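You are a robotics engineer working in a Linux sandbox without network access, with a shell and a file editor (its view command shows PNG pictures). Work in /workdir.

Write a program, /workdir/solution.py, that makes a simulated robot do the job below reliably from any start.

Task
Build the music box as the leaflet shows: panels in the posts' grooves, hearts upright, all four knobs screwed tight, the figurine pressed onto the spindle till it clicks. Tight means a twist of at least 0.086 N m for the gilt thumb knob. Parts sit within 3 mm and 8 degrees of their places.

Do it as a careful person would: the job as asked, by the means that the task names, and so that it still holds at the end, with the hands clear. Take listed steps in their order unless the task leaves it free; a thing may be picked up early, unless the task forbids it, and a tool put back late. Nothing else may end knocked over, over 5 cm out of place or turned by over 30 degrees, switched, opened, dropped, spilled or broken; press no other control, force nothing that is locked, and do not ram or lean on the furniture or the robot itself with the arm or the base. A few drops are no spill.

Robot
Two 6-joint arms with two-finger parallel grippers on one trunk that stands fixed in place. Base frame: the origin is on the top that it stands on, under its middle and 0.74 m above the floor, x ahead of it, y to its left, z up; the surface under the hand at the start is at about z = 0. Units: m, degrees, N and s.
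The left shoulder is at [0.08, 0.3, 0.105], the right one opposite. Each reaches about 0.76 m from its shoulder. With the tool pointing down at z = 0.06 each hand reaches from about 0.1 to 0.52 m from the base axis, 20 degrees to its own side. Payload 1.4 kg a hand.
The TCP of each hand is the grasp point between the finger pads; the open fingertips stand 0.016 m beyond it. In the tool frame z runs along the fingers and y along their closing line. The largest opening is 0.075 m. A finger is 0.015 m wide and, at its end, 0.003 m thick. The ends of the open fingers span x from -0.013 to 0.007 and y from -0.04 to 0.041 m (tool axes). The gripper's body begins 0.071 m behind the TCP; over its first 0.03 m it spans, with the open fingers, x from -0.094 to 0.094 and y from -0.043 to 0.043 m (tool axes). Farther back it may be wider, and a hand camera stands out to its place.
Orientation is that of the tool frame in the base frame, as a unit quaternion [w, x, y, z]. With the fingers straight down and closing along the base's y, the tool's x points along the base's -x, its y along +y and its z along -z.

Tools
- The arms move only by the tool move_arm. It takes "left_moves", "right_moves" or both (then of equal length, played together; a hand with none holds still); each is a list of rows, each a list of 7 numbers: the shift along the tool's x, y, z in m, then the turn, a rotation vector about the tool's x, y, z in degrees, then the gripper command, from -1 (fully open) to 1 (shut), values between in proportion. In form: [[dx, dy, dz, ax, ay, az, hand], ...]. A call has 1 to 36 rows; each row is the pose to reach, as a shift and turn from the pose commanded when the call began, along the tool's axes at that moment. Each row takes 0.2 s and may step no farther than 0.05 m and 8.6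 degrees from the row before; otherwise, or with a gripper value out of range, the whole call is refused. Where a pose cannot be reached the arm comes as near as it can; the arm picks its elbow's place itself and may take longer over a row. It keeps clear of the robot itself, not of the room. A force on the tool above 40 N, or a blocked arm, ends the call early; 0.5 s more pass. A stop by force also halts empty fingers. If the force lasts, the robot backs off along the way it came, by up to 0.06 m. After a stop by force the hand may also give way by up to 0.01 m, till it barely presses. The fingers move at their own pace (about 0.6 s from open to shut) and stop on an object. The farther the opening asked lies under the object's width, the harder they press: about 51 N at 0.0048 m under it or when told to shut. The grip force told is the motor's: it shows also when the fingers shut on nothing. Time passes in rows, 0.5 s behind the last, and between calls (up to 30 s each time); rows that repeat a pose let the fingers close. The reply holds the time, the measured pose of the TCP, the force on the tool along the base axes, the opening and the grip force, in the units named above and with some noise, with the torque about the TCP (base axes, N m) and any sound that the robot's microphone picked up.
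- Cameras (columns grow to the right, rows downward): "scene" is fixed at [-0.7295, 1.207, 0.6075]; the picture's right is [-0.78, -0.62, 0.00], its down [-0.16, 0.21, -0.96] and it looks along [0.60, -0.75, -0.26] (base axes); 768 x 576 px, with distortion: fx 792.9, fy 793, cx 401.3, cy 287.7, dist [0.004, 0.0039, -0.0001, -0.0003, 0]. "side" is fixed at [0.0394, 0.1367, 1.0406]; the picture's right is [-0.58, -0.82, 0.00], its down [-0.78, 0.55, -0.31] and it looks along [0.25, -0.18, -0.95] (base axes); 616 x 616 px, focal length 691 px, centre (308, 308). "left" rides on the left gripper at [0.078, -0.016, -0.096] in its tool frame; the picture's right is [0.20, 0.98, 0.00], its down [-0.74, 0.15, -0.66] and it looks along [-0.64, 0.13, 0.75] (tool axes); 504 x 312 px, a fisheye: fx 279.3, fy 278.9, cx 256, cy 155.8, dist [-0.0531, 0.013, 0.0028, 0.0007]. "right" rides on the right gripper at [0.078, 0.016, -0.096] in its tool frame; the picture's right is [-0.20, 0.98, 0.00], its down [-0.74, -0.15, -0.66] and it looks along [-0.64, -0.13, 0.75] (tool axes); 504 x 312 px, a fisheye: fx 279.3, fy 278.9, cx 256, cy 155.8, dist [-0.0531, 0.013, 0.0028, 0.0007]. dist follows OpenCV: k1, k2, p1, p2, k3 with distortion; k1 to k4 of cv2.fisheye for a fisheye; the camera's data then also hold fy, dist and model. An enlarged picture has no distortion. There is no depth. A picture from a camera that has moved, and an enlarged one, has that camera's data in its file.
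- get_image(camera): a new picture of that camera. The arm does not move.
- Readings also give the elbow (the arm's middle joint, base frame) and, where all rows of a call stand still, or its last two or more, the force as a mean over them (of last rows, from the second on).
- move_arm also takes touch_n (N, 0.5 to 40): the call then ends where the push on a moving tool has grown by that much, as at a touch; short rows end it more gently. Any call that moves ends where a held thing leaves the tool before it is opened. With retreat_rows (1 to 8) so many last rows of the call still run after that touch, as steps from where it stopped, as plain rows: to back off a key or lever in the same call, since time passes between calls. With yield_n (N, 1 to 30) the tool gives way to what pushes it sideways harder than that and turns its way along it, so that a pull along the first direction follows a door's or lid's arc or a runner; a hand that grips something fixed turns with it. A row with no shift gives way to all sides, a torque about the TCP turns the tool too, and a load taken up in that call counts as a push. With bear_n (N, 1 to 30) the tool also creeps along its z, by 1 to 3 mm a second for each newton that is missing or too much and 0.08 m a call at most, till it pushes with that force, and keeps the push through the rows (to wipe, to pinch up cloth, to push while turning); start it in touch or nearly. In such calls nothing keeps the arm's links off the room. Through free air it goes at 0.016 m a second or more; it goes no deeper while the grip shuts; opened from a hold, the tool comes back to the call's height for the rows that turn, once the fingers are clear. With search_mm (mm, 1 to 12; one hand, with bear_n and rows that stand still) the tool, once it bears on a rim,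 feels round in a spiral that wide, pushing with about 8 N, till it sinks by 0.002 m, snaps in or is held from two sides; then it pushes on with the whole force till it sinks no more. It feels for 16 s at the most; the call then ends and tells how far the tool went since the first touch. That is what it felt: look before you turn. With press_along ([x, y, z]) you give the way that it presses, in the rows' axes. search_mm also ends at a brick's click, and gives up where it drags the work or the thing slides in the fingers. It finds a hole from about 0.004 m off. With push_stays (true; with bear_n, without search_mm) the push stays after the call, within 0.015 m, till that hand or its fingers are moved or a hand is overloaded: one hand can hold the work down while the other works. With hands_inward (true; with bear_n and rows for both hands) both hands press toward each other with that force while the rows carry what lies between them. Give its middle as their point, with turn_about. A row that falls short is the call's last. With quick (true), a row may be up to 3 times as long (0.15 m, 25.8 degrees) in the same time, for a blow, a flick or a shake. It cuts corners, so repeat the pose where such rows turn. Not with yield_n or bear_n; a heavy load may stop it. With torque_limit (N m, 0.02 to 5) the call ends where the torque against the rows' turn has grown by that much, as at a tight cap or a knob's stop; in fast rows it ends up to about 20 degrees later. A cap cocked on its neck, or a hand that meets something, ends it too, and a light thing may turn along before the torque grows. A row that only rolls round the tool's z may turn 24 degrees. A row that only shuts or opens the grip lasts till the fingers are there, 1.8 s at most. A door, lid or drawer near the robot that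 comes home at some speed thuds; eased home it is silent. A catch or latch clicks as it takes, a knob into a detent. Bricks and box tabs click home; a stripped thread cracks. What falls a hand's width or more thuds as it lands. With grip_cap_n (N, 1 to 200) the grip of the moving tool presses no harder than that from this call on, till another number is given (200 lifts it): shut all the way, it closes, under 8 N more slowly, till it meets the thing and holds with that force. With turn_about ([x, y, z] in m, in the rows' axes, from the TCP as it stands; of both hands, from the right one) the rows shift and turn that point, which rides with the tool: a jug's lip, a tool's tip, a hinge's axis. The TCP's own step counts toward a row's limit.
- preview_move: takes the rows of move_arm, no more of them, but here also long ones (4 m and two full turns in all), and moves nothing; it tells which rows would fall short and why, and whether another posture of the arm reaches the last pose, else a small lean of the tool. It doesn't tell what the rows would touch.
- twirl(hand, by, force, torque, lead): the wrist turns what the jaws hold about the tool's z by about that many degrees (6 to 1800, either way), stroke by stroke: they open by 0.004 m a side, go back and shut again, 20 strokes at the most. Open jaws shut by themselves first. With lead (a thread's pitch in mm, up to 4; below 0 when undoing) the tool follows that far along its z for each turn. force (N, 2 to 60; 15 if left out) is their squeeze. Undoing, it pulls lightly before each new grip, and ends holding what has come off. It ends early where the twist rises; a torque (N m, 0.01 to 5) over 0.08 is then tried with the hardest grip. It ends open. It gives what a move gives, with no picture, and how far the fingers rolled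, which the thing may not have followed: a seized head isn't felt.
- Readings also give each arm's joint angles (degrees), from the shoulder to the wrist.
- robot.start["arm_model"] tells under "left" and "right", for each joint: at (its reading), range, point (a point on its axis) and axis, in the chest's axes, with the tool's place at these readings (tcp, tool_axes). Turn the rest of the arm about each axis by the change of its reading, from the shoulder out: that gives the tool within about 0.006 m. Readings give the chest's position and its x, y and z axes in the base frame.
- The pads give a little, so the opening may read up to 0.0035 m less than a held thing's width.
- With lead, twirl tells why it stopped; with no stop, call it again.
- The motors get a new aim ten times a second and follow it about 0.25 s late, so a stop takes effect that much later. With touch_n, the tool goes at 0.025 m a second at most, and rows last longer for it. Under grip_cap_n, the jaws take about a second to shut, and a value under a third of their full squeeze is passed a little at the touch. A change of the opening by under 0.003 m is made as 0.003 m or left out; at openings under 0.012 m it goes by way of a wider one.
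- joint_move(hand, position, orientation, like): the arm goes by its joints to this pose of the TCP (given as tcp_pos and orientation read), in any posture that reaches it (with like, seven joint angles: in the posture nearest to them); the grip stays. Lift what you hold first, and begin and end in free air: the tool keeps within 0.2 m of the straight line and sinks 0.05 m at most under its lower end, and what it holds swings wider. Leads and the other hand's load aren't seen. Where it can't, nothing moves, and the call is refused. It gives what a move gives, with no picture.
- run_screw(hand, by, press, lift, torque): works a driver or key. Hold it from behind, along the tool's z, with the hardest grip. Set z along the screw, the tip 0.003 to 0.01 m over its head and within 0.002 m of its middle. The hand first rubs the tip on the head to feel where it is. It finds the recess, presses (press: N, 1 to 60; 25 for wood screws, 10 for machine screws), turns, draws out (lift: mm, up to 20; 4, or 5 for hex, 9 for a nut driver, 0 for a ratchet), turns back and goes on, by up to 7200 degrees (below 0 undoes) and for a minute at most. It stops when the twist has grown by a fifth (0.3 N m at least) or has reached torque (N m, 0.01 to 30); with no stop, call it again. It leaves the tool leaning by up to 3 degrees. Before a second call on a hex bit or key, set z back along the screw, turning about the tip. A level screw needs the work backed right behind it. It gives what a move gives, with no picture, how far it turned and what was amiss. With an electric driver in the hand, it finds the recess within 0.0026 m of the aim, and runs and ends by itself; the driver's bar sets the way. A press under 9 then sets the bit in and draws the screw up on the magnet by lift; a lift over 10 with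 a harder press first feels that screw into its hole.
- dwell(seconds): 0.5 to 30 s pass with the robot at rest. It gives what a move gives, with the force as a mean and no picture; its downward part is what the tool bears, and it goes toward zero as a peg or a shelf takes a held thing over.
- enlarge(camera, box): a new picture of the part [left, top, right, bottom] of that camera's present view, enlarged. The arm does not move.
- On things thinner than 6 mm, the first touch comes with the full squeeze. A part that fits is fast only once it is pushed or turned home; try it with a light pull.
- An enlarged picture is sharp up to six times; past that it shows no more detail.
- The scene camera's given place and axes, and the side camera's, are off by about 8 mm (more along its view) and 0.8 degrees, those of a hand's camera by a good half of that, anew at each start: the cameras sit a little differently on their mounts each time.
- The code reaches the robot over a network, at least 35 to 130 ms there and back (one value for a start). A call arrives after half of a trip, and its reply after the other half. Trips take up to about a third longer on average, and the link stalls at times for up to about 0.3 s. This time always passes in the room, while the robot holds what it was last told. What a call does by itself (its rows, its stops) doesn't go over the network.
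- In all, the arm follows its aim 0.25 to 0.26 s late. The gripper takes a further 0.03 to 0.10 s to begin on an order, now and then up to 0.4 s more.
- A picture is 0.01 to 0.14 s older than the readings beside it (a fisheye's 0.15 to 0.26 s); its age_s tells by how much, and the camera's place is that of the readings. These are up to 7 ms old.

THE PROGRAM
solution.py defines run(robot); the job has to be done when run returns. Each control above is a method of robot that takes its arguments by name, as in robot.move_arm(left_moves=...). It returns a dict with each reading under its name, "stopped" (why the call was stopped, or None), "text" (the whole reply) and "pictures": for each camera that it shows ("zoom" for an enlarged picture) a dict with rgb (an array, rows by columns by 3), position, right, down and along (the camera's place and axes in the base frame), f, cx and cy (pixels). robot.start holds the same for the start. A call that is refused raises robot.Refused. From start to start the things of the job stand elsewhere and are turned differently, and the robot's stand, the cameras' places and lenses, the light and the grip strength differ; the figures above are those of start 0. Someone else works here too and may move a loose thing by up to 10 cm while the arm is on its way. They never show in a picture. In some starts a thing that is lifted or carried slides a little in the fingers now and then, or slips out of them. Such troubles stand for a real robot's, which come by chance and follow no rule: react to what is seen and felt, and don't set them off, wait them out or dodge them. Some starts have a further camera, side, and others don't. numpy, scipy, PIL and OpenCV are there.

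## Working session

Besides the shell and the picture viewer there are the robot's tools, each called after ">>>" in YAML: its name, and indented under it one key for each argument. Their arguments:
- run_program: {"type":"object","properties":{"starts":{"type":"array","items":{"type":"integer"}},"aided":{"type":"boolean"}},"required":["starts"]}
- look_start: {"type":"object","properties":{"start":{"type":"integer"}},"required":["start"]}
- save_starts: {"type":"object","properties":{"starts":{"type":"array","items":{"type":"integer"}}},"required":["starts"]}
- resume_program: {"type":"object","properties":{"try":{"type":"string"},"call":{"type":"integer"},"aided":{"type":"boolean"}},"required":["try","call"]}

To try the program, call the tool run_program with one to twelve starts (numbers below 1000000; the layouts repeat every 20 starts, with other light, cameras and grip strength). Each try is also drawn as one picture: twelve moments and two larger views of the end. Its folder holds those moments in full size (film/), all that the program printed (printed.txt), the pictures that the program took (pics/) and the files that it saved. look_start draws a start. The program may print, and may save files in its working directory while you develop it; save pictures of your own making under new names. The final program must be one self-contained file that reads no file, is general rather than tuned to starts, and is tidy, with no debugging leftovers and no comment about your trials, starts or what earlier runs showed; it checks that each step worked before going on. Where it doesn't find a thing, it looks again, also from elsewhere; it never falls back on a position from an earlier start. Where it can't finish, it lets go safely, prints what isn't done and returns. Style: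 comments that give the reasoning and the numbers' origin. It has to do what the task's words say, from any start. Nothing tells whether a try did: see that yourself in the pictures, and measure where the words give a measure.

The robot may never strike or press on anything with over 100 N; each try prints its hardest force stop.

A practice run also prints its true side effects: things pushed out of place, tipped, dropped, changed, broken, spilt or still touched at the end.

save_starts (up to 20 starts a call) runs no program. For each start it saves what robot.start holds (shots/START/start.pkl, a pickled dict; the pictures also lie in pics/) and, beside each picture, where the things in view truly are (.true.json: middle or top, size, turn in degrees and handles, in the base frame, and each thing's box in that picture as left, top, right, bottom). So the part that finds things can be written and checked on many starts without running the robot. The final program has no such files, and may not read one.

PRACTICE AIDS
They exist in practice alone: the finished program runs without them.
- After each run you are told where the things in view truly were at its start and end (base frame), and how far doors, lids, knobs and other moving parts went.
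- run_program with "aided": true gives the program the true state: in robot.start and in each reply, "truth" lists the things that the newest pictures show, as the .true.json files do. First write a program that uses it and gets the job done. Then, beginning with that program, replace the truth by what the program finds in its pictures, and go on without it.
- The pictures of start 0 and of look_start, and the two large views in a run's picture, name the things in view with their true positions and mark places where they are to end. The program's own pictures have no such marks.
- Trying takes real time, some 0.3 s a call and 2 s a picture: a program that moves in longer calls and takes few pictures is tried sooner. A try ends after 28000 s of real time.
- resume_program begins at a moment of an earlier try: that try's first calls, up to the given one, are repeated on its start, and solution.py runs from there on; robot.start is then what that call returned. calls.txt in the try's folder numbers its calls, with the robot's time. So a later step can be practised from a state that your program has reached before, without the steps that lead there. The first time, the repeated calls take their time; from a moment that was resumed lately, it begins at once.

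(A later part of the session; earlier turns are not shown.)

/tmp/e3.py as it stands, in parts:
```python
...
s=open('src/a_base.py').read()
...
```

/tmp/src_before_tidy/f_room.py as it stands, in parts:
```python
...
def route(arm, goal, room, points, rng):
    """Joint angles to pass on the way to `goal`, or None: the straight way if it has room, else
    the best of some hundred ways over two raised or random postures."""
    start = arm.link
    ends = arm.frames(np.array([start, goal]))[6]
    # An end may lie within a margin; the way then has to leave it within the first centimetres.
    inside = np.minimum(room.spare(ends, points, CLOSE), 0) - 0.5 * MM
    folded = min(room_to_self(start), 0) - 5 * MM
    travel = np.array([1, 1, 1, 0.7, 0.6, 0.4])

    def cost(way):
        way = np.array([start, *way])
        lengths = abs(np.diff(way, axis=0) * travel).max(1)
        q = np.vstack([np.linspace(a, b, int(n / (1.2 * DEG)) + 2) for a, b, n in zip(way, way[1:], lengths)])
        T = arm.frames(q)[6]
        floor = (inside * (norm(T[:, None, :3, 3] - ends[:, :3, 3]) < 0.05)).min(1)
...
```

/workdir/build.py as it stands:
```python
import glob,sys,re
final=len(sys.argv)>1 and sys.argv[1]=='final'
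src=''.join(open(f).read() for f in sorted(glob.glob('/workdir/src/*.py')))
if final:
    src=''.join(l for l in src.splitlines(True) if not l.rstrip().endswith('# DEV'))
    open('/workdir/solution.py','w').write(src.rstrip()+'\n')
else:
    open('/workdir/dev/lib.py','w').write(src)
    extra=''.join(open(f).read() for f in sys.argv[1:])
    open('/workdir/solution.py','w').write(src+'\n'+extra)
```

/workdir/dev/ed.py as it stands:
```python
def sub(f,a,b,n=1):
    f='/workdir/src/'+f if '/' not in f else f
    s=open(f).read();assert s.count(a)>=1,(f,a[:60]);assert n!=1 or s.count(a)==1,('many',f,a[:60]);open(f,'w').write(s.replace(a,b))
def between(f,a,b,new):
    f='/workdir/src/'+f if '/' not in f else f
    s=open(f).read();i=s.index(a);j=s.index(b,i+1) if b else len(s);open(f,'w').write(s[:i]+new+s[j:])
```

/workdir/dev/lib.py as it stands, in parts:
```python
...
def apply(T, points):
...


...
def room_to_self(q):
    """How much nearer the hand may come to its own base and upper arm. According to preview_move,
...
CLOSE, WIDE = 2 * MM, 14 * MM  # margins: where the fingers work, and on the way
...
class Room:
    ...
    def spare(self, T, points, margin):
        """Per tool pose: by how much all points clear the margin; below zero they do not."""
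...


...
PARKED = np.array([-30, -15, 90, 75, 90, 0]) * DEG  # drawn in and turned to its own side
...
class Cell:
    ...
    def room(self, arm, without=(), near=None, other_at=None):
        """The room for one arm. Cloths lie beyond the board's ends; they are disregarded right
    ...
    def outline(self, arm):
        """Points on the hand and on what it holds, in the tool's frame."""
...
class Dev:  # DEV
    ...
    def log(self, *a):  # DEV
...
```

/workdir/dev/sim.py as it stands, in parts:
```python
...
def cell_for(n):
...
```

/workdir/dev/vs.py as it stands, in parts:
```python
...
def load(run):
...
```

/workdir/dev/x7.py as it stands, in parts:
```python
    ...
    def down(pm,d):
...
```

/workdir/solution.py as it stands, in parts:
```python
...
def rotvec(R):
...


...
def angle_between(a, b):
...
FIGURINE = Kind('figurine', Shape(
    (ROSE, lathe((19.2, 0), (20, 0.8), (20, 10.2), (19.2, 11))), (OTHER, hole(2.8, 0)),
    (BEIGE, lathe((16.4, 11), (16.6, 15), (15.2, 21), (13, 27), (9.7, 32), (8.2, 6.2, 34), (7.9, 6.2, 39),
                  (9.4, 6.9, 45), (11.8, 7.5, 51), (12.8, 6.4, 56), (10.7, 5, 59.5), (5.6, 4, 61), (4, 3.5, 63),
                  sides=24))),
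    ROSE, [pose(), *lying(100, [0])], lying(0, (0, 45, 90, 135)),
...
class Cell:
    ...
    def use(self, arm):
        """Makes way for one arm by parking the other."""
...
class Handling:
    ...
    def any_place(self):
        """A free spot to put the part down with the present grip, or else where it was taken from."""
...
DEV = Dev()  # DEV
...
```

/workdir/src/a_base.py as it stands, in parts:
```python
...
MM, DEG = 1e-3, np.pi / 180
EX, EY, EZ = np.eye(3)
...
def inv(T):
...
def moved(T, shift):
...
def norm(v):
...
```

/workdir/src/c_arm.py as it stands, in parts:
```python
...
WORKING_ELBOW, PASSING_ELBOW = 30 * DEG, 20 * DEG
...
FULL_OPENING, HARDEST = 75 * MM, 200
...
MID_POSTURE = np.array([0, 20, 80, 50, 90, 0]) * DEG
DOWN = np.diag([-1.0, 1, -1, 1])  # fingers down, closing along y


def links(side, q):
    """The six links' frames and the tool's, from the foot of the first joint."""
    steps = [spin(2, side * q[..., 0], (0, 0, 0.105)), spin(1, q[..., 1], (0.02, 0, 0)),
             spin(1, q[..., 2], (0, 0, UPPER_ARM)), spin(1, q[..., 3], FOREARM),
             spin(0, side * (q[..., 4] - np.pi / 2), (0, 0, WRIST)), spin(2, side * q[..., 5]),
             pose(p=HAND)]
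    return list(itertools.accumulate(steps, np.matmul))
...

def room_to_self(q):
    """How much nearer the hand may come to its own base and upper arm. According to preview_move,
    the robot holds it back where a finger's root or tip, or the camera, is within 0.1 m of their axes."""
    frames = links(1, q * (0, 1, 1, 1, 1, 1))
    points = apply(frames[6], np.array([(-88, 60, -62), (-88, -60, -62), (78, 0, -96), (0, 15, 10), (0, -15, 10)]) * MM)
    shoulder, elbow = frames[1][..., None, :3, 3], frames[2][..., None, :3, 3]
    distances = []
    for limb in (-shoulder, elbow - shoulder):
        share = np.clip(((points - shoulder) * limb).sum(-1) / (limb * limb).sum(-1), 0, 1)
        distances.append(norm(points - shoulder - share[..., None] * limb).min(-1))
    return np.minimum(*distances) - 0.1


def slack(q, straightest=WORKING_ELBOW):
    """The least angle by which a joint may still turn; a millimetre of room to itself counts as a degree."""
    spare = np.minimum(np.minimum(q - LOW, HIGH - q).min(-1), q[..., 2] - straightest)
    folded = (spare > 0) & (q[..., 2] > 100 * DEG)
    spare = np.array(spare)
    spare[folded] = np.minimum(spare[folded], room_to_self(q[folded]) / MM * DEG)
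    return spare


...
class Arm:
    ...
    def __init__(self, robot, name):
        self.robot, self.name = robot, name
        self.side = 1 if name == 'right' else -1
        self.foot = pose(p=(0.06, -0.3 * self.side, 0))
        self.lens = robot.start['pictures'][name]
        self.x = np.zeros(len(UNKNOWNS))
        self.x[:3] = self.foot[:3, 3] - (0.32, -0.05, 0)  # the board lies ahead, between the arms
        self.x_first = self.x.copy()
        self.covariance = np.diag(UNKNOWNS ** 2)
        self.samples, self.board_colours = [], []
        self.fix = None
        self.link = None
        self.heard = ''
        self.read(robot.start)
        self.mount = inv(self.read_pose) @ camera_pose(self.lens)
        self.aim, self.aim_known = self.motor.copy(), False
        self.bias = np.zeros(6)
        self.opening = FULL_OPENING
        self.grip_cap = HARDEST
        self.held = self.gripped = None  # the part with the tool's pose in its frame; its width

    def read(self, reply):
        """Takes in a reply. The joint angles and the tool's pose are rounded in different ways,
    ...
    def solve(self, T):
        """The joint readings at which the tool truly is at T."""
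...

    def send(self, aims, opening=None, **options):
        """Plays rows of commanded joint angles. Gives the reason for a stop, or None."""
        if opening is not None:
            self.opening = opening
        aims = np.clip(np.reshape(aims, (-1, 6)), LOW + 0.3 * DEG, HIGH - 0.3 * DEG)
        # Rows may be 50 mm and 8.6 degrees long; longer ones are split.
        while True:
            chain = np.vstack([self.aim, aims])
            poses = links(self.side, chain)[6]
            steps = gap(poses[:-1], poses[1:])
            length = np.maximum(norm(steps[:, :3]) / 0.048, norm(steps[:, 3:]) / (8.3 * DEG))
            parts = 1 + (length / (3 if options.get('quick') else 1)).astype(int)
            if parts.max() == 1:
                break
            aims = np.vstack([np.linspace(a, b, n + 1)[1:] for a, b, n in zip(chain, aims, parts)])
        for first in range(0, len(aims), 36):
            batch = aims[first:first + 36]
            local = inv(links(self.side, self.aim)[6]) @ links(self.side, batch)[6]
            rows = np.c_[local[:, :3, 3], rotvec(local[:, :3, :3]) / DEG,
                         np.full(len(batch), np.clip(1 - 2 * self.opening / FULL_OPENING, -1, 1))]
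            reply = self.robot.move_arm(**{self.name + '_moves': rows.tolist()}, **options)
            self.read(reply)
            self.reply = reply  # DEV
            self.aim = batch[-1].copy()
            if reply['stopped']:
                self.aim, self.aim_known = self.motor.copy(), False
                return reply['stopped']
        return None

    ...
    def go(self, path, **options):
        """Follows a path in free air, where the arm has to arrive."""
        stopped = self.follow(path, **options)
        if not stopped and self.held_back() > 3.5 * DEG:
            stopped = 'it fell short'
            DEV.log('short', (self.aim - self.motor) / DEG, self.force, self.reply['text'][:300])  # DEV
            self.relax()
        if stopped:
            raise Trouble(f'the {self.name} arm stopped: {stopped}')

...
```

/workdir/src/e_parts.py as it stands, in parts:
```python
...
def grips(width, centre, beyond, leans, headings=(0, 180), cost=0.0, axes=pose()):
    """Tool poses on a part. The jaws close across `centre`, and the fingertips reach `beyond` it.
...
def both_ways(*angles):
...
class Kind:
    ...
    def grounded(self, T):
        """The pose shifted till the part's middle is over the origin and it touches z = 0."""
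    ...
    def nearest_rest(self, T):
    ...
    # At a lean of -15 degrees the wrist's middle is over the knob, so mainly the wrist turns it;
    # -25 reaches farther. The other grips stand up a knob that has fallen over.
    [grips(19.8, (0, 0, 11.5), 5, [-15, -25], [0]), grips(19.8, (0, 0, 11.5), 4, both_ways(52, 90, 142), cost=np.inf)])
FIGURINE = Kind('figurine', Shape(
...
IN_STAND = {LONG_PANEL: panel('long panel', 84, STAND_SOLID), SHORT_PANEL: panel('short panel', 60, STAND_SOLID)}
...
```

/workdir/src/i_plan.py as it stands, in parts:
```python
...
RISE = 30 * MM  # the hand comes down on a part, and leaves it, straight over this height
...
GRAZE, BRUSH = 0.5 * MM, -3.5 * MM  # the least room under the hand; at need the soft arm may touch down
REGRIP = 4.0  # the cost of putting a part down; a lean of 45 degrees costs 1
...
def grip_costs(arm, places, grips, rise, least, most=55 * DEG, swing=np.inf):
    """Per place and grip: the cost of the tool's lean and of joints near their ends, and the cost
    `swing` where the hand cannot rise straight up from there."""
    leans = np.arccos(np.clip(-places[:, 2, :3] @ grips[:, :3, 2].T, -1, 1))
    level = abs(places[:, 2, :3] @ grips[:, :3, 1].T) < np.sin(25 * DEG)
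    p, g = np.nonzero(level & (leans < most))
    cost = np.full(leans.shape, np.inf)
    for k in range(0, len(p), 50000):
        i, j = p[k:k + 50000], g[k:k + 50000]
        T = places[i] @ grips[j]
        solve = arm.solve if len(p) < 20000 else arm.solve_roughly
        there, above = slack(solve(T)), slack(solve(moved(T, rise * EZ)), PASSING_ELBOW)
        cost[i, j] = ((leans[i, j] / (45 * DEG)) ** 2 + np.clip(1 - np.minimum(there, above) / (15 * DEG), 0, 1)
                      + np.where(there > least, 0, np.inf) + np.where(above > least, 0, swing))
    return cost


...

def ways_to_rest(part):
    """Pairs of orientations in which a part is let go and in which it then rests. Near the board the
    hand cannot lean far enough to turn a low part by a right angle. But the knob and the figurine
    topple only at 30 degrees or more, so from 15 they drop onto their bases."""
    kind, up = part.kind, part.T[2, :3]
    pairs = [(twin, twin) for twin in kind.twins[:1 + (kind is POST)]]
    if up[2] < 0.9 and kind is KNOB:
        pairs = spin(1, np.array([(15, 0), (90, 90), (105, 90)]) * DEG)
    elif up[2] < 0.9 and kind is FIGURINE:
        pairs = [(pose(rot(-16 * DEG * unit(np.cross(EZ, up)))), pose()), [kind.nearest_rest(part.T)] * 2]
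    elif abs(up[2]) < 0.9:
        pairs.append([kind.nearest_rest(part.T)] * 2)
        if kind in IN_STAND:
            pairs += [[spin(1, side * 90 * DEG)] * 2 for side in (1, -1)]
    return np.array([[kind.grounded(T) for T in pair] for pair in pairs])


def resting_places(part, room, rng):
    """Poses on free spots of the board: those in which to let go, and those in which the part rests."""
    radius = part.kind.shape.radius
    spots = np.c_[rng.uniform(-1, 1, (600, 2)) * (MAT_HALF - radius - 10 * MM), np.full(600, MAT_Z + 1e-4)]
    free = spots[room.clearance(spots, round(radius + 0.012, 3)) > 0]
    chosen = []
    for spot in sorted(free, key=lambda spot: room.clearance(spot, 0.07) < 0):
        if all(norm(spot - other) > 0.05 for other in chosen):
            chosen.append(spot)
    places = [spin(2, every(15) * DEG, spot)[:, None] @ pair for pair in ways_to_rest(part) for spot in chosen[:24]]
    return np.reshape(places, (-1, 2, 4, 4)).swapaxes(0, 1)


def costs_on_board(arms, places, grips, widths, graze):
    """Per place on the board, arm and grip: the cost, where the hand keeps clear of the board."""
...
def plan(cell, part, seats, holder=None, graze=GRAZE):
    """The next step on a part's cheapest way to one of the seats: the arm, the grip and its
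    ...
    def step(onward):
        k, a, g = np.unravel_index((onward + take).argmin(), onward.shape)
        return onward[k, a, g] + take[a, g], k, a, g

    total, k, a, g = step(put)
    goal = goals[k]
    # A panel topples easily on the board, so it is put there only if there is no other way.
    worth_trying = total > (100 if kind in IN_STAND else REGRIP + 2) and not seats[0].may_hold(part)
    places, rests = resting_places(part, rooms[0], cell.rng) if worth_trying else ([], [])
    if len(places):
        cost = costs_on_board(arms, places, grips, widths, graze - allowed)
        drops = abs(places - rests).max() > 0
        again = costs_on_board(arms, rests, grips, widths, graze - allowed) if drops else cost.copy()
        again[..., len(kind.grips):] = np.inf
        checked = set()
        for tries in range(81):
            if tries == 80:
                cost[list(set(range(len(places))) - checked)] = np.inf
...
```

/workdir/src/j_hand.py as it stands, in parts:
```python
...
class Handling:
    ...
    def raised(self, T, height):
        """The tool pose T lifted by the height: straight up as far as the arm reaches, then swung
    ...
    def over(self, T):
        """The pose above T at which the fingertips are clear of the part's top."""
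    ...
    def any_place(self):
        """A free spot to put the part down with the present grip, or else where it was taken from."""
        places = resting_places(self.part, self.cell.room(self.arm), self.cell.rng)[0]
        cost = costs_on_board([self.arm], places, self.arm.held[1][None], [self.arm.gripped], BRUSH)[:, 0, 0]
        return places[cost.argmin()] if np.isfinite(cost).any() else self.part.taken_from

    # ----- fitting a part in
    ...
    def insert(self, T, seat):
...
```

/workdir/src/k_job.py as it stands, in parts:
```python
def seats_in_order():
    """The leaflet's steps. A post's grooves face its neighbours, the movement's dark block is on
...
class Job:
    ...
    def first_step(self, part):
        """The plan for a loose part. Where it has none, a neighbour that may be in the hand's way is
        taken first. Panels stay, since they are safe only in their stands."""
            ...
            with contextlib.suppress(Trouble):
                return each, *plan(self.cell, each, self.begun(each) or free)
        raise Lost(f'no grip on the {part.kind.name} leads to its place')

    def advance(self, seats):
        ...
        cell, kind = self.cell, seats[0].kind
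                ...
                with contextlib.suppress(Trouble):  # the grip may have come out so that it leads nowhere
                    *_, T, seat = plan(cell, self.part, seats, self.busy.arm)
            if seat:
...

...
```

```bash
cd /workdir && python3 - <<'E'
import sys
sys.path.insert(0,'dev')
from ed import *
sub('c_arm.py','''    """How much nearer the hand may come to its own base and upper arm. According to preview_move,
    the robot holds it back where a finger's root or tip, or the camera, is within 0.1 m of their axes."""
    frames = links(1, q * (0, 1, 1, 1, 1, 1))
''','''    """How much nearer the hand may come to its own base and upper arm, and the forearm to the trunk.
    According to preview_move, the robot holds the arm back where a finger's root or tip, the camera,
    or the forearm is within about 0.1 m of their axes."""
    frames = links(1, q)
''')
sub('c_arm.py','''    distances = []
    for limb in''','''    forearm = np.linspace(frames[2][..., :2, 3], frames[4][..., :2, 3], 10)
    distances = [norm(forearm - (-0.06, 0.3)).min(0) + 0.01]
    for limb in''')
sub('c_arm.py',"    return np.minimum(*distances) - 0.1\n","    return np.min(distances, 0) - 0.1\n")
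sub('c_arm.py',"(spare > 0) & (q[..., 2] > 100 * DEG)","(spare > 0) & ((q[..., 2] > 100 * DEG) | (q[..., 0] > 75 * DEG))")
sub('c_arm.py',"        self.heard = ''\n        self.read(robot.start)","        self.heard = ''\n        self.balked = []  # postures from which the robot has held the arm back\n        self.read(robot.start)")
sub('c_arm.py',"            stopped = 'it fell short'\n","            stopped = 'it fell short'\n            self.balked.append(path[-1])\n")
sub('i_plan.py','''        there, above = slack(solve(T)), slack(solve(moved(T, rise * EZ)), PASSING_ELBOW)
''','''        q = solve(T)
        there, above = slack(q), slack(solve(moved(T, rise * EZ)), PASSING_ELBOW)
''')
sub('i_plan.py','''np.where(above > least, 0, swing))
''','''np.where(above > least, 0, swing)
                      + sum(3 * REGRIP * np.exp(-(norm(q - bad) / (25 * DEG)) ** 2) for bad in arm.balked))
''')
sub('i_plan.py','''    """Per place and grip: the cost of the tool's lean and of joints near their ends, and the cost
    `swing` where the hand cannot rise straight up from there."""''','''    """Per place and grip: the cost of the tool's lean, of joints near their ends and of postures like
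    one that the arm has balked at, and the cost `swing` where the hand cannot rise straight up."""''')
sub('i_plan.py','''def ways_to_rest(part):''','''def ways_to_rest(part, grip):''')
sub('i_plan.py','''    topple only at 30 degrees or more, so from 15 they drop onto their bases."""
    kind, up = part.kind, part.T[2, :3]
''','''    topple only at 30 degrees or more, so from 15 they drop onto their bases."""
    kind = part.kind
    # A part that is in the hand already is taken as it lies when the fingers point down.
    T = part.T if grip is None or kind in IN_STAND else DOWN @ inv(grip)
    up = T[2, :3]
''')
sub('i_plan.py',"[kind.nearest_rest(part.T)] * 2]\n","[kind.nearest_rest(T)] * 2]\n")
sub('i_plan.py',"pairs.append([kind.nearest_rest(part.T)] * 2)","pairs.append([kind.nearest_rest(T)] * 2)")
sub('i_plan.py',"[[kind.grounded(T) for T in pair] for pair in pairs]","[[kind.grounded(R) for R in pair] for pair in pairs]")
sub('i_plan.py',"def resting_places(part, room, rng):","def resting_places(part, ways, room, rng):")
sub('i_plan.py',"for pair in ways_to_rest(part) for spot","for pair in ways for spot")
sub('i_plan.py',"    places, rests = resting_places(part, rooms[0], cell.rng) if worth_trying else ([], [])\n",
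"    ways = ways_to_rest(part, holder and holder.held[1])\n    places, rests = resting_places(part, ways, rooms[0], cell.rng) if worth_trying else ([], [])\n")
sub('j_hand.py','''        """A free spot to put the part down with the present grip, or else where it was taken from."""
        places = resting_places(self.part, self.cell.room(self.arm), self.cell.rng)[0]
        cost = costs_on_board([self.arm], places, self.arm.held[1][None], [self.arm.gripped], BRUSH)[:, 0, 0]
        return places[cost.argmin()] if np.isfinite(cost).any() else self.part.taken_from
''','''        """A free spot to put the part down with the present grip. If it cannot be laid flat so, the
        fingers point straight down, and it tips over when they open."""
        arm, grip = self.arm, self.arm.held[1]
        hanging = self.kind.grounded(DOWN @ inv(grip))
        hanging = moved(hanging, max(18 * MM - (hanging @ grip)[2, 3], 0) * EZ)
        for ways in (ways_to_rest(self.part, grip), [np.array([hanging] * 2)]):
            places = resting_places(self.part, ways, self.cell.room(arm), self.cell.rng)[0]
            cost = costs_on_board([arm], places, grip[None], [arm.gripped], BRUSH)[:, 0, 0]
            for k in np.argsort(cost)[:40]:
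                tool = places[k] @ grip
                if np.isfinite(cost[k]) and self.cell.room(arm).spare(self.raised(tool, 8 * MM), self.cell.outline(arm), CLOSE) > 0:
                    return places[k]
        return self.part.taken_from
''')
sub('j_hand.py','''            places = resting_places(self.part, ways, self.cell.room(arm), self.cell.rng)[0]
''','''            places = resting_places(self.part, ways, room, self.cell.rng)[0]
''')
sub('j_hand.py','''                tool = places[k] @ grip
                if np.isfinite(cost[k]) and self.cell.room(arm).spare(self.raised(tool, 8 * MM), self.cell.outline(arm), CLOSE) > 0:
''','''                above = moved(places[k] @ grip, 8 * MM * EZ)
                if np.isfinite(cost[k]) and room.spare(above, self.cell.outline(arm), CLOSE) > 0:
''')
sub('j_hand.py',"        arm, grip = self.arm, self.arm.held[1]\n        hanging","        arm, grip, room = self.arm, self.arm.held[1], self.cell.room(self.arm)\n        hanging")
sub('e_parts.py','''    # -25 reaches farther. The other grips stand up a knob that has fallen over.
    [grips(19.8, (0, 0, 11.5), 5, [-15, -25], [0]), grips(19.8, (0, 0, 11.5), 4, both_ways(52, 90, 142), cost=np.inf)])''',
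'''    # -25 reaches farther. The other grips fetch a knob from near the arm's base or stand it up.
    [grips(19.8, (0, 0, 11.5), 5, [-15, -25], [0]), grips(19.8, (0, 0, 14), 4, [0, 15, 25, 35], [0], np.inf),
     grips(19.8, (0, 0, 11.5), 4, both_ways(52, 90, 142), cost=np.inf)])''')
E
python3 build.py && cd dev && python3 w62.py | head -12; sed -n 1,200p ../src/a_base.py | grep -n "def laid_flat" ; grep -n "def laid_flat" -A14 ../src/*.py
```

```text
[ 0.3 -0.1  0. ]
  right base [-235. -230.] dist 109
    g5 lean 35 slack -10 above -13 clear 7.6 q [-79.  -6. 146.  68.  68.  36.] self -10
    g5 lean 35 slack -10 above -13 clear 7.6 q [ 34.  -5. 145.  68. 112. -35.] self -10
    g4 lean 25 slack -11 above -14 clear 8.1 q [-73. -17. 147.  67.  72.  44.] self -11
    g5 lean 35 slack -11 above -15 clear 7.6 q [ 16.   5. 136.  71. 106. -24.] self -11
    g4 lean 25 slack -11 above -14 clear 8.1 q [ 29. -16. 147.  67. 108. -44.] self -11
    g5 lean 35 slack -11 above -15 clear 7.6 q [-60.   5. 136.  71.  74.  25.] self -11
    g5 lean 35 slack -11 above -15 clear 7.6 q [-69.   0. 141.  69.  71.  30.] self -11
    g5 lean 35 slack -11 above -15 clear 7.6 q [ 25.   1. 140.  69. 109. -30.] self -11
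  left base [-235.  370.] dist 648
    g5 lean 35 slack -23 above -23 clear -968.0 q [  90.   64.   40.   49.  114. -141.] self -27
../src/g_find.py:160:def laid_flat(kind, T):
../src/g_find.py-161-    """The pose nearest to T in which the part rests flat on the board or table."""
../src/g_find.py-162-    middle = apply(T, kind.shape.middle[None])[0]
../src/g_find.py-163-    R = rot(np.cross(T[:3, :3] @ kind.nearest_rest(T)[2, :3], EZ)) @ T[:3, :3]
../src/g_find.py-164-    return moved(kind.grounded(pose(R)), np.r_[middle[:2], ground(middle)])
../src/g_find.py-165-
../src/g_find.py-166-
../src/g_find.py-167-def best_fit(kind, T, views, doubt, turned=True):
../src/g_find.py-168-    """Fits a loose part that is within `doubt` mm of T: resting flat, as most do, and free to lean.
../src/g_find.py-169-    It may also try the turns that change the part's looks only a little: they tell its front."""
../src/g_find.py-170-    flat, results = laid_flat(kind, T), []
../src/g_find.py-171-    if norm(apply(flat, kind.shape.corners) - apply(T, kind.shape.corners)).max() < 9 * MM:
../src/g_find.py-172-        covariance = in_axes(np.eye(3), (doubt, doubt, 0.4), (0.7, 0.7, 3 * doubt))
../src/g_find.py-173-        score, found = confirm(kind, flat, views, covariance)
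../src/g_find.py-174-        results.append((score + 0.04, found, covariance))
```

```bash
cd /workdir/dev && cat > pv3.py <<'E'
from lib import *
import pickle,re,sys
from scipy.optimize import least_squares,minimize
def data():
    A=pickle.load(open('../runs/028_start26/prev.pkl','rb'));B=pickle.load(open('../runs/029_start5/prev.pkl','rb'))
    Q,Y=[],[]
    for D,n in ((A,6),(B,3)):
        for d in D:
            t=d[-1]
            if 'every row' in t: y=0
            elif "robot's body" in t and 'no clear' in t: y=1
            else: continue
            Q.append(d[0]);Y.append(y)
    return np.array(Q),np.array(Y)
Q,Y=data()
F=links(1,Q)
def seg(p,a,b):
    l=b-a;s=np.clip(((p-a)*l).sum(-1)/(l*l).sum(-1),0,1);return norm(p-a-s[...,None]*l)
def model(x,F=F):
    # spheres: x,y,z,r (mm), mirrored in y
    S=x[:20].reshape(5,4);P=np.vstack([S[:,:3],S[:,:3]*(1,-1,1)])*MM;R=np.tile(S[:,3],2)
    p=apply(F[6],P);sh,el=F[1][:,None,:3,3],F[2][:,None,:3,3]
    d1=seg(p,np.zeros(3),np.array([0,0,x[20]*MM]))/MM-R-x[21]
    d2=seg(p,sh,el)/MM-R-x[22]
    d3=seg(p,np.array([-.06,.3,0]),np.array([-.06,.3,x[23]*MM]))/MM-R-x[24]
    d4=seg(p,np.array([-.06,.3,0]),np.array([-.06+x[26]*MM,.3,.4]))/MM-R-x[25]
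    return np.stack([d1,d2,d3,d4],-1)
x0=np.array([0,20,8,15, -30,35,-25,20, -70,40,-65,35, 60,10,-90,35, -20,10,-120,50,  105,55,45,60,50,30,0.])
def loss(x):
    d=model(x).reshape(len(Q),-1);m=-np.log(np.exp(-d/2).sum(1))*2
    return np.logaddexp(0,(2*Y-1)*m/3).clip(0,4).sum()+(((x-x0)/20)**2).sum()
if __name__=='__main__':
    print(len(Y),Y.sum(),'old wrong',((room_to_self(Q)<0)!=Y).sum())
    best=min((minimize(loss,x0+np.random.default_rng(k).normal(0,8,len(x0)),method='L-BFGS-B') for k in range(6)),key=lambda r:r.fun);x=best.x
    print(best.fun,x[:20].reshape(5,4),x[20:])
    d=model(x).reshape(len(Q),-1);m=d.min(1);w=(m<0)!=Y;print('wrong',w.sum(),np.sort(m[w]).round())
    for i in np.flatnonzero(w&(abs(m)>5)): print((Q[i]/DEG).round(),Y[i],m[i].round(),np.unravel_index(d[i].argmin(),(10,4)))
    pickle.dump(x,open('/tmp/selfx.pkl','wb'))
E
time python3 pv3.py
```

```text
718 300 old wrong 142
104.694116363527 [[  -4.4   35.7   -2.9   17.5]
 [ -22.2   38.   -38.1   24.7]
 [ -69.7   37.   -79.7   35.6]
 [  70.3    6.7 -115.1   23.5]
 [  -1.9    8.5 -114.8   49.1]] [104.   60.   50.8  39.5  48.9  15.8 -19. ]
wrong 31 [-20. -19. -17. -13. -12.  -4.  -4.  -4.  -3.  -1.  -1.  -1.  -0.   0.   0.   0.   1.   1.   3.   3.   4.   4.   4.   4.   5.  17.  18.  18.  18.  20.  23.]
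[  0. -29. 145.  50.  75.  11.] 0 -19.0 (np.int64(8), np.int64(1))
[  95.  -47.  158.   54.  120. -113.] 0 -20.0 (np.int64(2), np.int64(1))
[ 72.  -7. 134.  71.  92.  58.] 1 20.0 (np.int64(5), np.int64(0))
[ 54. -24. 144.  61.  90.  59.] 1 17.0 (np.int64(9), np.int64(1))
[ 65. -18. 136.  70.  87.  74.] 1 18.0 (np.int64(6), np.int64(1))
[ 18. -13. 141.  66.  80.  19.] 0 -13.0 (np.int64(8), np.int64(1))
[101.  -7. 130.  62.  99. -22.] 1 23.0 (np.int64(7), np.int64(3))
[111. -12. 132.  61.  86. -45.] 1 18.0 (np.int64(7), np.int64(3))
[ 78.  -1. 125.  53.  97. 107.] 0 -17.0 (np.int64(8), np.int64(3))
[ 93.  14. 115.  74. 105. -72.] 0 -12.0 (np.int64(7), np.int64(2))
[ 92.  40.  77.  64. 128.  18.] 1 18.0 (np.int64(3), np.int64(3))
real	0m31.397s
user	1m0.784s
sys	0m0.052s
```

```bash
cd /workdir && python3 - <<'E'
import sys,re
sys.path.insert(0,'dev')
from ed import *
s=open('src/c_arm.py').read()
a=s.index('def room_to_self(q):');b=s.index('def slack(')
s=s[:a]+'''def room_to_self(q):
    """How much nearer the hand may come to its own base, its upper arm or the trunk, and the
    forearm to the trunk, before the robot holds the arm back."""
    frames = links(1, q)
    balls = np.vstack([HAND_BALLS, HAND_BALLS * (1, -1, 1, 1)])
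    points = apply(frames[6], balls[:, :3])
    forearm = np.linspace(frames[2][..., :2, 3], frames[4][..., :2, 3], 10)
    spare = [norm(forearm - TRUNK_FOOT[:2]).min(0) - 90 * MM]
    for start, end, radius in (*BODY_RODS, (frames[1][..., None, :3, 3], frames[2][..., None, :3, 3], 51 * MM)):
        limb = end - start
        share = np.clip(((points - start) * limb).sum(-1) / (limb * limb).sum(-1), 0, 1)
        spare.append((norm(points - start - share[..., None] * limb) - balls[:, 3] - radius).min(-1))
    return np.min(spare, 0)


'''+s[b:]
s=s.replace('''DOWN = np.diag([-1.0, 1, -1, 1])  # fingers down, closing along y
''','''DOWN = np.diag([-1.0, 1, -1, 1])  # fingers down, closing along y
# How the robot keeps clear of itself, fitted to the answers of preview_move: balls on one half of
# the hand (x, y, z, radius), and rods (ends, radius) for the right arm's base and the trunk.
HAND_BALLS = np.array([(-4, 36, -3, 18), (-22, 38, -38, 25), (-70, 37, -80, 36), (70, 7, -115, 24),
                       (-2, 8, -115, 49)]) * MM
TRUNK_FOOT = np.array([-0.06, 0.3, 0])
BODY_RODS = [(0 * EZ, 0.104 * EZ, 60 * MM), (TRUNK_FOOT, TRUNK_FOOT + 0.04 * EZ, 49 * MM),
             (TRUNK_FOOT, TRUNK_FOOT + (-0.02, 0, 0.4), 20 * MM)]
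''')
s=s.replace("(q[..., 0] > 75 * DEG))","(q[..., 0] > 65 * DEG))")
open('src/c_arm.py','w').write(s)
E
python3 build.py && cd dev && python3 w62.py | sed -n '1,6p;20,40p' && python3 - <<'E'
from pv3 import *
print(((room_to_self(Q)<0)!=Y).sum(), room_to_self(np.array([114.7,1,148,49,123,-51.6])*DEG), room_to_self(PARKED))
E
(timeout 100 python3 sim.py 0 2 9 16 4 17 & timeout 100 python3 sim.py 1 3 6 8 12 13; wait)
```

```text
[ 0.3 -0.1  0. ]
  right base [-235. -230.] dist 109
    g5 lean 35 slack 8 above 7 clear 7.6 q [-43.  11. 129.  74.  80.  14.] self 8
    g5 lean 35 slack 8 above 7 clear 7.6 q [ -1.  12. 129.  74.  99. -13.] self 8
    g5 lean 35 slack 6 above 5 clear 7.6 q [ 16.   5. 136.  71. 106. -24.] self 6
    g5 lean 35 slack 5 above 4 clear 7.6 q [-60.   5. 136.  71.  74.  25.] self 5
[0.2 0.2 0. ] [-1.  -0.1  0. ]
  right base [-285. -280.] dist 465
    g73 lean 0 slack 14 above 6 clear 3.0 q [73. 52. 53. 74. 90. 67.] self 54
    g50 lean 10 slack 20 above 13 clear 2.0 q [ 78.  46.  62.  68. 100.  72.] self 32
    g92 lean 10 slack 11 above 6 clear 2.0 q [  79.   48.   60.   75.   80. -107.] self 27
    g49 lean 20 slack 12 above 12 clear 1.3 q [ 82.  43.  68.  63. 109.  75.] self 12
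    g91 lean 20 slack 4 above -3 clear 1.3 q [  75.   53.   50.   84.   71. -112.] self 45
    g110 lean 10 slack 4 above -6 clear -3.5 q [69. 61. 39. 84. 81. 63.] self 72
    g68 lean 0 slack 2 above 2 clear 3.0 q [  84.   44.   67.   68.   90. -102.] self 2
    g48 lean 30 slack -6 above -6 clear 0.8 q [ 86.  42.  72.  60. 119.  78.] self -6
  left base [-285.  320.] dist 171
    g68 lean 0 slack 10 above 12 clear 3.0 q [  72.  -22.  147.   55.   90. -102.] self 10
    g73 lean 0 slack 35 above 28 clear 3.0 q [ 46. -12. 140.  52.  90.  52.] self 48
    g0 lean 10 slack 12 above 11 clear 2.2 q [ 86. -22. 149.  53. 100. -88.] self 12
    g50 lean 10 slack 31 above 29 clear 2.0 q [ 56. -20. 144.  51.  99.  62.] self 36
    g1 lean 20 slack 18 above 12 clear 1.5 q [ 96. -17. 150.  51. 110. -77.] self 18
    g49 lean 20 slack 28 above 29 clear 1.3 q [ 66. -24. 147.  50. 109.  71.] self 30
    g2 lean 30 slack 25 above 17 clear 1.2 q [105.  -9. 150.  50. 118. -67.] self 26
    g3 lean 40 slack 26 above 25 clear 1.1 q [111.   1. 149.  50. 125. -56.] self 27
76 0.01464316040251222 0.09246084897250574
0: ||m L7>7 R7>7  10s
1: ||f R0>0 R40>44 L15>14 11s
2: ||f R0>0 R40>43 R7>7 12s
3: ||f R8>14 L40>44 R14>14 11s
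9: | 8s
6: ||p L10>10 L40>49 L19>19  10s
16: |p L40>50 R9>9 |f R0>0 R40>44 R14>14 11s
8: ||f R16>20 L40>44 R14>14 11s
12:  8s
4: ||p R22>39 R9>9 |f R14>14 R40>44 R14>14 11s
13:  9s
17: |p R40>50 R9>9 |f R11>30 R40>43 R7>7 12s
```

```bash
cd /workdir/dev && python3 - <<'E'
from pv3 import *
m=room_to_self(Q)/MM;w=(m<0)!=Y
x=pickle.load(open('/tmp/selfx.pkl','rb'));d=model(x).reshape(len(Q),-1).min(1)
fr=links(1,Q);fo=norm(np.linspace(fr[2][...,:2,3],fr[4][...,:2,3],10)-TRUNK_FOOT[:2]).min(0)/MM
print((w&(Y==0)).sum(),(w&(Y==1)).sum())
for i in np.flatnonzero(w&(abs(m)>6)): print((Q[i]/DEG).round(),Y[i],m[i].round(),d[i].round(),fo[i].round())
print(np.sort(fo[Y==0])[:20].round())
E
```

```text
64 12
[ 87.   8. 118.  73.  97.  40.] 0 -8.0 15.0 82.0
[  0. -29. 145.  50.  75.  11.] 0 -20.0 -19.0 300.0
[  95.  -47.  158.   54.  120. -113.] 0 -21.0 -20.0 210.0
[ 72.  -7. 134.  71.  92.  58.] 1 19.0 20.0 165.0
[ 54. -24. 144.  61.  90.  59.] 1 17.0 17.0 230.0
[ 65. -18. 136.  70.  87.  74.] 1 18.0 18.0 195.0
[ 18. -13. 141.  66.  80.  19.] 0 -13.0 -13.0 304.0
[111. -12. 132.  61.  86. -45.] 1 13.0 18.0 108.0
[ 93.  15. 114.  74. 126.  54.] 0 -41.0 12.0 49.0
[ 78.  -1. 125.  53.  97. 107.] 0 -21.0 -17.0 122.0
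[ 89.  -4. 136.   3. 104.   1.] 0 -23.0 9.0 67.0
[88. 23. 98. 50. 94.  9.] 0 -19.0 17.0 71.0
[ 89.  40.  75.  76.  89. -57.] 0 -23.0 15.0 67.0
[ 88.   7. 120.  14. 104. -13.] 0 -17.0 33.0 73.0
[ 93.  39.  79.  75. 103. -38.] 0 -46.0 -1.0 44.0
[ 93.  14. 115.  74. 105. -72.] 0 -43.0 -12.0 47.0
[ 87.  -1. 124.  47. 100.   5.] 0 -7.0 3.0 83.0
[ 89.  29.  88.  65.  96. -52.] 0 -23.0 21.0 67.0
[  91.   22.   94.   67.   93. -110.] 0 -36.0 2.0 54.0
[ 90.  41.  74.  82. 100. -36.] 0 -31.0 9.0 59.0
[ 93.  -3. 129.  53.  92. -50.] 0 -12.0 8.0 78.0
[ 91.  32.  89.  78. 116. 113.] 0 -37.0 11.0 53.0
[88. 21. 94. 59. 97. 21.] 0 -17.0 6.0 73.0
[ 90.  30.  93.  58. 108. -54.] 0 -29.0 11.0 61.0
[ 90.  15. 112.  67. 102. -89.] 0 -28.0 -4.0 62.0
[ 89.  35.  80.  68.  92. -12.] 0 -22.0 11.0 68.0
[ 87.  -3. 128.  41. 109.  18.] 0 -6.0 11.0 84.0
[ 91.  28.  90.  57.  98. -46.] 0 -33.0 23.0 57.0
[ 86.  20.  98.  67. 101. -10.] 0 -9.0 14.0 81.0
[ 90.  32.  88.  70. 101. -72.] 0 -26.0 7.0 64.0
[ 89.  22.  96.  58. 108.   7.] 0 -23.0 18.0 67.0
[ 90.   5. 130.  13. 119.   7.] 0 -29.0 4.0 61.0
[  87.   23.   99.   59.   93. -103.] 0 -13.0 12.0 77.0
[ 93.  46.  76.  76. 125. -47.] 0 -48.0 17.0 42.0
[ 95.   4. 127.  24. 132.   4.] 0 -54.0 7.0 36.0
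[ 88.  30.  86.  64.  90. -10.] 0 -18.0 4.0 72.0
[ 87.  36.  79.  81.  82. -71.] 0 -14.0 12.0 76.0
[ 94.  18. 114.  19. 118. -22.] 0 -50.0 12.0 40.0
[ 98.  28. 107.  42. 136. -28.] 0 -68.0 -4.0 22.0
[ 87.  21.  95.  69.  86. -97.] 0 -14.0 5.0 76.0
[22. 36. 40. 42. 44. 47. 49. 53. 54. 57. 59. 61. 61. 62. 64. 67. 67. 67. 67. 68.]
```

```bash
cd /workdir && python3 - <<'E'
import sys,re
sys.path.insert(0,'dev')
from ed import *
sub('c_arm.py',"min(0) - 90 * MM]","min(0) - 45 * MM]")
sub('c_arm.py',"(-0.02, 0, 0.4), 20 * MM)]","(-0.02, 0, 0.4), 16 * MM)]")
sub('c_arm.py','''    def send(self, aims, opening=None, **options):''','''    def rows(self, aims):
        """The robot's rows for commanded joint angles."""
        local = inv(links(self.side, self.aim)[6]) @ links(self.side, aims)[6]
        hand = np.full(len(aims), np.clip(1 - 2 * self.opening / FULL_OPENING, -1, 1))
        return {self.name + '_moves': np.c_[local[:, :3, 3], rotvec(local[:, :3, :3]) / DEG, hand].tolist()}

    def may_reach(self, T):
        """Whether the robot would let the tool come to T. The model of its body is only good to some
        centimetres, so nearer than that the robot itself is asked."""
        q = self.solve(T)
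        if room_to_self(q) < 60 * MM:
            with contextlib.suppress(self.robot.Refused):
                answer = self.robot.preview_move(**self.rows(np.linspace(self.aim, q, 9)[1:]))['text']
                DEV.log('preview', self.name, q / DEG, '%.0f' % (room_to_self(q) / MM), answer)  # DEV
                if 'no clear posture' in answer:
                    self.balked.append(q)
                    return False
        return True

    def send(self, aims, opening=None, **options):''')
sub('c_arm.py','''            local = inv(links(self.side, self.aim)[6]) @ links(self.side, batch)[6]
            rows = np.c_[local[:, :3, 3], rotvec(local[:, :3, :3]) / DEG,
                         np.full(len(batch), np.clip(1 - 2 * self.opening / FULL_OPENING, -1, 1))]
            reply = self.robot.move_arm(**{self.name + '_moves': rows.tolist()}, **options)
''','''            reply = self.robot.move_arm(**self.rows(batch), **options)
''')
sub('i_plan.py',"(25 * DEG)) ** 2) for bad","(15 * DEG)) ** 2) for bad")
sub('f_room.py',"folded = min(room_to_self(start), 0) - 5 * MM","folded = min(room_to_self(start), room_to_self(goal), 0) - 5 * MM")
s=open('src/i_plan.py').read()
s+='''

def approved_plan(cell, part, seats, holder=None):
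    """A plan that the robot's guard against meeting itself does not hinder, if there is one. Each
    posture that it refuses makes the next plan keep away from there."""
    for _ in range(12):
        arm, grip, width, T, seat = plan(cell, part, seats, holder)
        cell.use(arm)
        if all(arm.may_reach(place @ grip) for place in ([T] if holder else [part.T, T])):
            break
    return arm, grip, width, T, seat
'''
open('src/i_plan.py','w').write(s)
sub('k_job.py',"return each, *plan(","return each, *approved_plan(")
sub('k_job.py',"*_, T, seat = plan(","*_, T, seat = approved_plan(")
E
python3 build.py && (cd dev; python3 - <<'E'
from pv3 import *
print(((room_to_self(Q)<0)!=Y).sum())
# held-figurine put-down test
from sim2 import *
c=cell_for(9)
for a in c.arms: a.link=PARKED.copy();a.reply={'t':0}
part=[p for p in c.parts if p.kind is FIGURINE][0];arm=c.arms[0]
for lean in (0,20,45,60,75,95,120,150,180):
    g=grips(40,(0,0,8),2.5,[lean],[30])[0][0];arm.held=part,g;arm.gripped=arm.width=arm.opening=.039
    part.T=arm.tool()@inv(g)
    h=Handling.__new__(Handling);h.cell,h.arm,h.part,h.kind,h.shape=c,arm,part,part.kind,part.kind.shape
    T=h.any_place();way=route(arm,arm.solve(h.raised(T@g,RISE)),c.room(arm,near=part.middle),c.outline(arm),c.rng)
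    try: r=plan(c,part,seats_in_order()[-1],arm);r='tilt %.0f'%(angle_between(r[3][:3,2],EZ)/DEG)
    except Trouble as e: r=e
    print(lean,T is part.taken_from,'tilt %.0f'%(angle_between(T[:3,2],EZ)/DEG),bool(way),r)
E
) && python3 build.py final && python3 -c "
src=open('solution.py').read();print(max(map(len,src.splitlines())),'DEV' in src)"
```

```text
40
0 False tilt 0 True tilt 0
20 False tilt 0 True tilt 0
45 False tilt 16 True tilt 16
60 False tilt 100 True tilt 16
75 False tilt 100 True tilt 100
95 False tilt 100 True tilt 100
120 False tilt 100 True tilt 100
150 False tilt 150 True no grip on the figurine leads to its place
180 False tilt 180 True no grip on the figurine leads to its place
120 False
```

>>> run_program:
  starts: [62,69]
  aided: false

```text
start 62: the program ran to its end; ended at 1493 s after 723 calls; force stops 0; side effects: none; picture: runs/046_start62/film.png
truly, at the start (base frame, m): musical movement middle [0.368, 0.098, 0.054], turned -108.0 degrees; grooved corner post middle [0.268, 0.05, 0.043], turned 93.0 degrees; grooved corner post middle [0.392, -0.161, 0.043], turned -91.0 degrees; grooved corner post middle [0.143, -0.062, 0.043], turned -148.0 degrees; grooved corner post middle [0.152, 0.058, 0.043], turned -113.0 degrees; long striped panel middle [0.37, 0.24, 0.041], turned -90.0 degrees; long striped panel middle [0.31, 0.24, 0.041], turned -90.0 degrees; short striped panel middle [0.25, 0.24, 0.041], turned -90.0 degrees; short striped panel middle [0.19, 0.24, 0.041], turned -90.0 degrees; music box deck middle [0.335, -0.295, 0.027], turned -90.0 degrees; gilt thumb knob middle [0.22, -0.22, 0.028], turned -90.0 degrees; gilt thumb knob middle [0.22, -0.275, 0.028], turned -90.0 degrees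; gilt thumb knob middle [0.22, -0.33, 0.028], turned -90.0 degrees; gilt thumb knob middle [0.22, -0.385, 0.028], turned -90.0 degrees; turntable figurine middle [0.285, -0.41, 0.034], turned -46.0 degrees; pink baby t-shirt middle [0.218, 0.476, 0.034], its own corners (two of the hem, then the upper outer ends) [[0.17, 0.437, 0.002], [0.201, 0.454, 0.002], [0.298, 0.425, 0.006], [0.181, 0.566, 0.001]], the middle of its top edge [0.298, 0.519, 0.008], 23% lying open
truly, at the end (base frame, m): musical movement middle [0.295, -0.07, 0.067], turned -91.0 degrees; grooved corner post middle [0.259, -0.117, 0.053], turned -1.0 degrees; grooved corner post middle [0.332, -0.023, 0.053], turned 179.0 degrees; grooved corner post middle [0.26, -0.022, 0.053], turned -91.0 degrees; grooved corner post middle [0.331, -0.119, 0.053], turned 89.0 degrees; long striped panel middle [0.259, -0.07, 0.054], turned -91.0 degrees; long striped panel middle [0.331, -0.07, 0.054], turned -91.0 degrees; short striped panel middle [0.296, -0.022, 0.054], turned -1.0 degrees; short striped panel middle [0.295, -0.118, 0.054], turned 179.0 degrees; music box deck middle [0.295, -0.07, 0.086], turned -91.0 degrees; gilt thumb knob middle [0.332, -0.023, 0.093], turned -10.0 degrees; gilt thumb knob middle [0.259, -0.118, 0.093], turned 56.0 degrees; gilt thumb knob middle [0.331, -0.119, 0.093], turned 78.0 degrees; gilt thumb knob middle [0.26, -0.022, 0.093], turned 111.0 degrees; turntable figurine middle [0.295, -0.07, 0.127], turned -91.0 degrees; pink baby t-shirt middle [0.218, 0.476, 0.034], its own corners (two of the hem, then the upper outer ends) [[0.17, 0.437, 0.002], [0.201, 0.454, 0.002], [0.298, 0.425, 0.006], [0.181, 0.566, 0.001]], the middle of its top edge [0.298,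 0.519, 0.008], 23% lying open
The music box is built.

start 69: the program ran to its end; ended at 1668 s after 757 calls; force stops 0; side effects: none; picture: runs/046_start69/film.png
truly, at the start (base frame, m): musical movement middle [0.399, 0.12, 0.054], turned -117.0 degrees; grooved corner post middle [0.297, 0.032, 0.043], turned 97.0 degrees; grooved corner post middle [0.409, -0.162, 0.043], turned 84.0 degrees; grooved corner post middle [0.167, -0.114, 0.025], turned -14.0 degrees; grooved corner post middle [0.145, 0.043, 0.025], turned -5.0 degrees; long striped panel middle [0.42, 0.24, 0.041], turned -90.0 degrees; long striped panel middle [0.36, 0.24, 0.041], turned -90.0 degrees; short striped panel middle [0.3, 0.24, 0.041], turned -90.0 degrees; short striped panel middle [0.24, 0.24, 0.041], turned -90.0 degrees; music box deck middle [0.427, -0.294, 0.027], turned 22.0 degrees; gilt thumb knob middle [0.27, -0.22, 0.028], turned -90.0 degrees; gilt thumb knob middle [0.27, -0.275, 0.028], turned -90.0 degrees; gilt thumb knob middle [0.27, -0.33, 0.028], turned -90.0 degrees; gilt thumb knob middle [0.27, -0.385, 0.028], turned -90.0 degrees; turntable figurine middle [0.299, -0.467, 0.034], turned 24.0 degrees; pink baby t-shirt middle [0.268, 0.476, 0.034], its own corners (two of the hem, then the upper outer ends) [[0.22, 0.437, 0.002], [0.251, 0.454, 0.002], [0.348, 0.425, 0.006], [0.231, 0.566, 0.001]], the middle of its top edge [0.348, 0.519, 0.008], 23% lying open
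truly, at the end (base frame, m): musical movement middle [0.345, -0.07, 0.067], turned -91.0 degrees; grooved corner post middle [0.308, -0.117, 0.053], turned -1.0 degrees; grooved corner post middle [0.38, -0.118, 0.053], turned 88.0 degrees; grooved corner post middle [0.382, -0.023, 0.053], turned 179.0 degrees; grooved corner post middle [0.31, -0.022, 0.053], turned -92.0 degrees; long striped panel middle [0.381, -0.071, 0.054], turned -91.0 degrees; long striped panel middle [0.309, -0.07, 0.054], turned -91.0 degrees; short striped panel middle [0.344, -0.117, 0.054], turned 179.0 degrees; short striped panel middle [0.346, -0.023, 0.054], turned -1.0 degrees; music box deck middle [0.345, -0.07, 0.086], turned 90.0 degrees; gilt thumb knob middle [0.31, -0.022, 0.093], turned 18.0 degrees; gilt thumb knob middle [0.381, -0.118, 0.093], turned -5.0 degrees; gilt thumb knob middle [0.382, -0.022, 0.093], turned -81.0 degrees; gilt thumb knob middle [0.309, -0.118, 0.093], turned 42.0 degrees; turntable figurine middle [0.345, -0.07, 0.127], turned -90.0 degrees; pink baby t-shirt middle [0.268, 0.476, 0.034], its own corners (two of the hem, then the upper outer ends) [[0.22, 0.437, 0.002], [0.251, 0.454, 0.002], [0.348, 0.425, 0.006], [0.231, 0.566, 0.001]], the middle of its top edge [0.348, 0.519, 0.008], 23% lying open
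Setback: the knob is not seen where it was
Setback: the figurine has shifted in the fingers
Setback: the figurine is not seen where it was
The music box is built.
```

```bash
cd /workdir && cp solution.py dev/final_046.py; grep -c preview runs/046_start*/calls.txt; sed -n 555,600p runs/044_start62/calls.txt | tr '\n' ';'
```

```text
runs/046_start62/calls.txt:10
runs/046_start69/calls.txt:4
555 1126.8 s move_arm;556 1130.7 s move_arm;557 1132.3 s move_arm;558 1133.9 s move_arm;559 1138.2 s move_arm;560 1139.2 s move_arm;561 1143.2 s move_arm;562 1144.7 s move_arm;563 1146.3 s move_arm;564 1150.7 s move_arm;565 1151.6 s move_arm;566 1155.6 s move_arm;567 1157.2 s move_arm;568 1158.7 s move_arm;569 1163.1 s move_arm;570 1164.1 s move_arm;571 1168.0 s move_arm;572 1169.6 s move_arm;573 1171.2 s move_arm;574 1175.5 s move_arm;575 1176.5 s move_arm;576 1180.5 s move_arm;577 1182.0 s move_arm;578 1183.6 s move_arm;579 1188.0 s move_arm;580 1188.9 s move_arm;581 1192.9 s move_arm;582 1194.5 s move_arm;583 1196.0 s move_arm;584 1200.4 s move_arm;585 1201.3 s move_arm;586 1205.3 s move_arm;587 1206.9 s move_arm;588 1208.7 s move_arm;589 1213.0 s move_arm;590 1214.0 s move_arm;591 1218.0 s move_arm;592 1219.6 s move_arm;593 1221.1 s move_arm;594 1225.5 s move_arm;595 1226.5 s move_arm;596 1230.4 s move_arm;597 1232.0 s move_arm;598 1233.6 s move_arm;599 1235.1 s move_arm;600 1239.5 s move_arm;
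```

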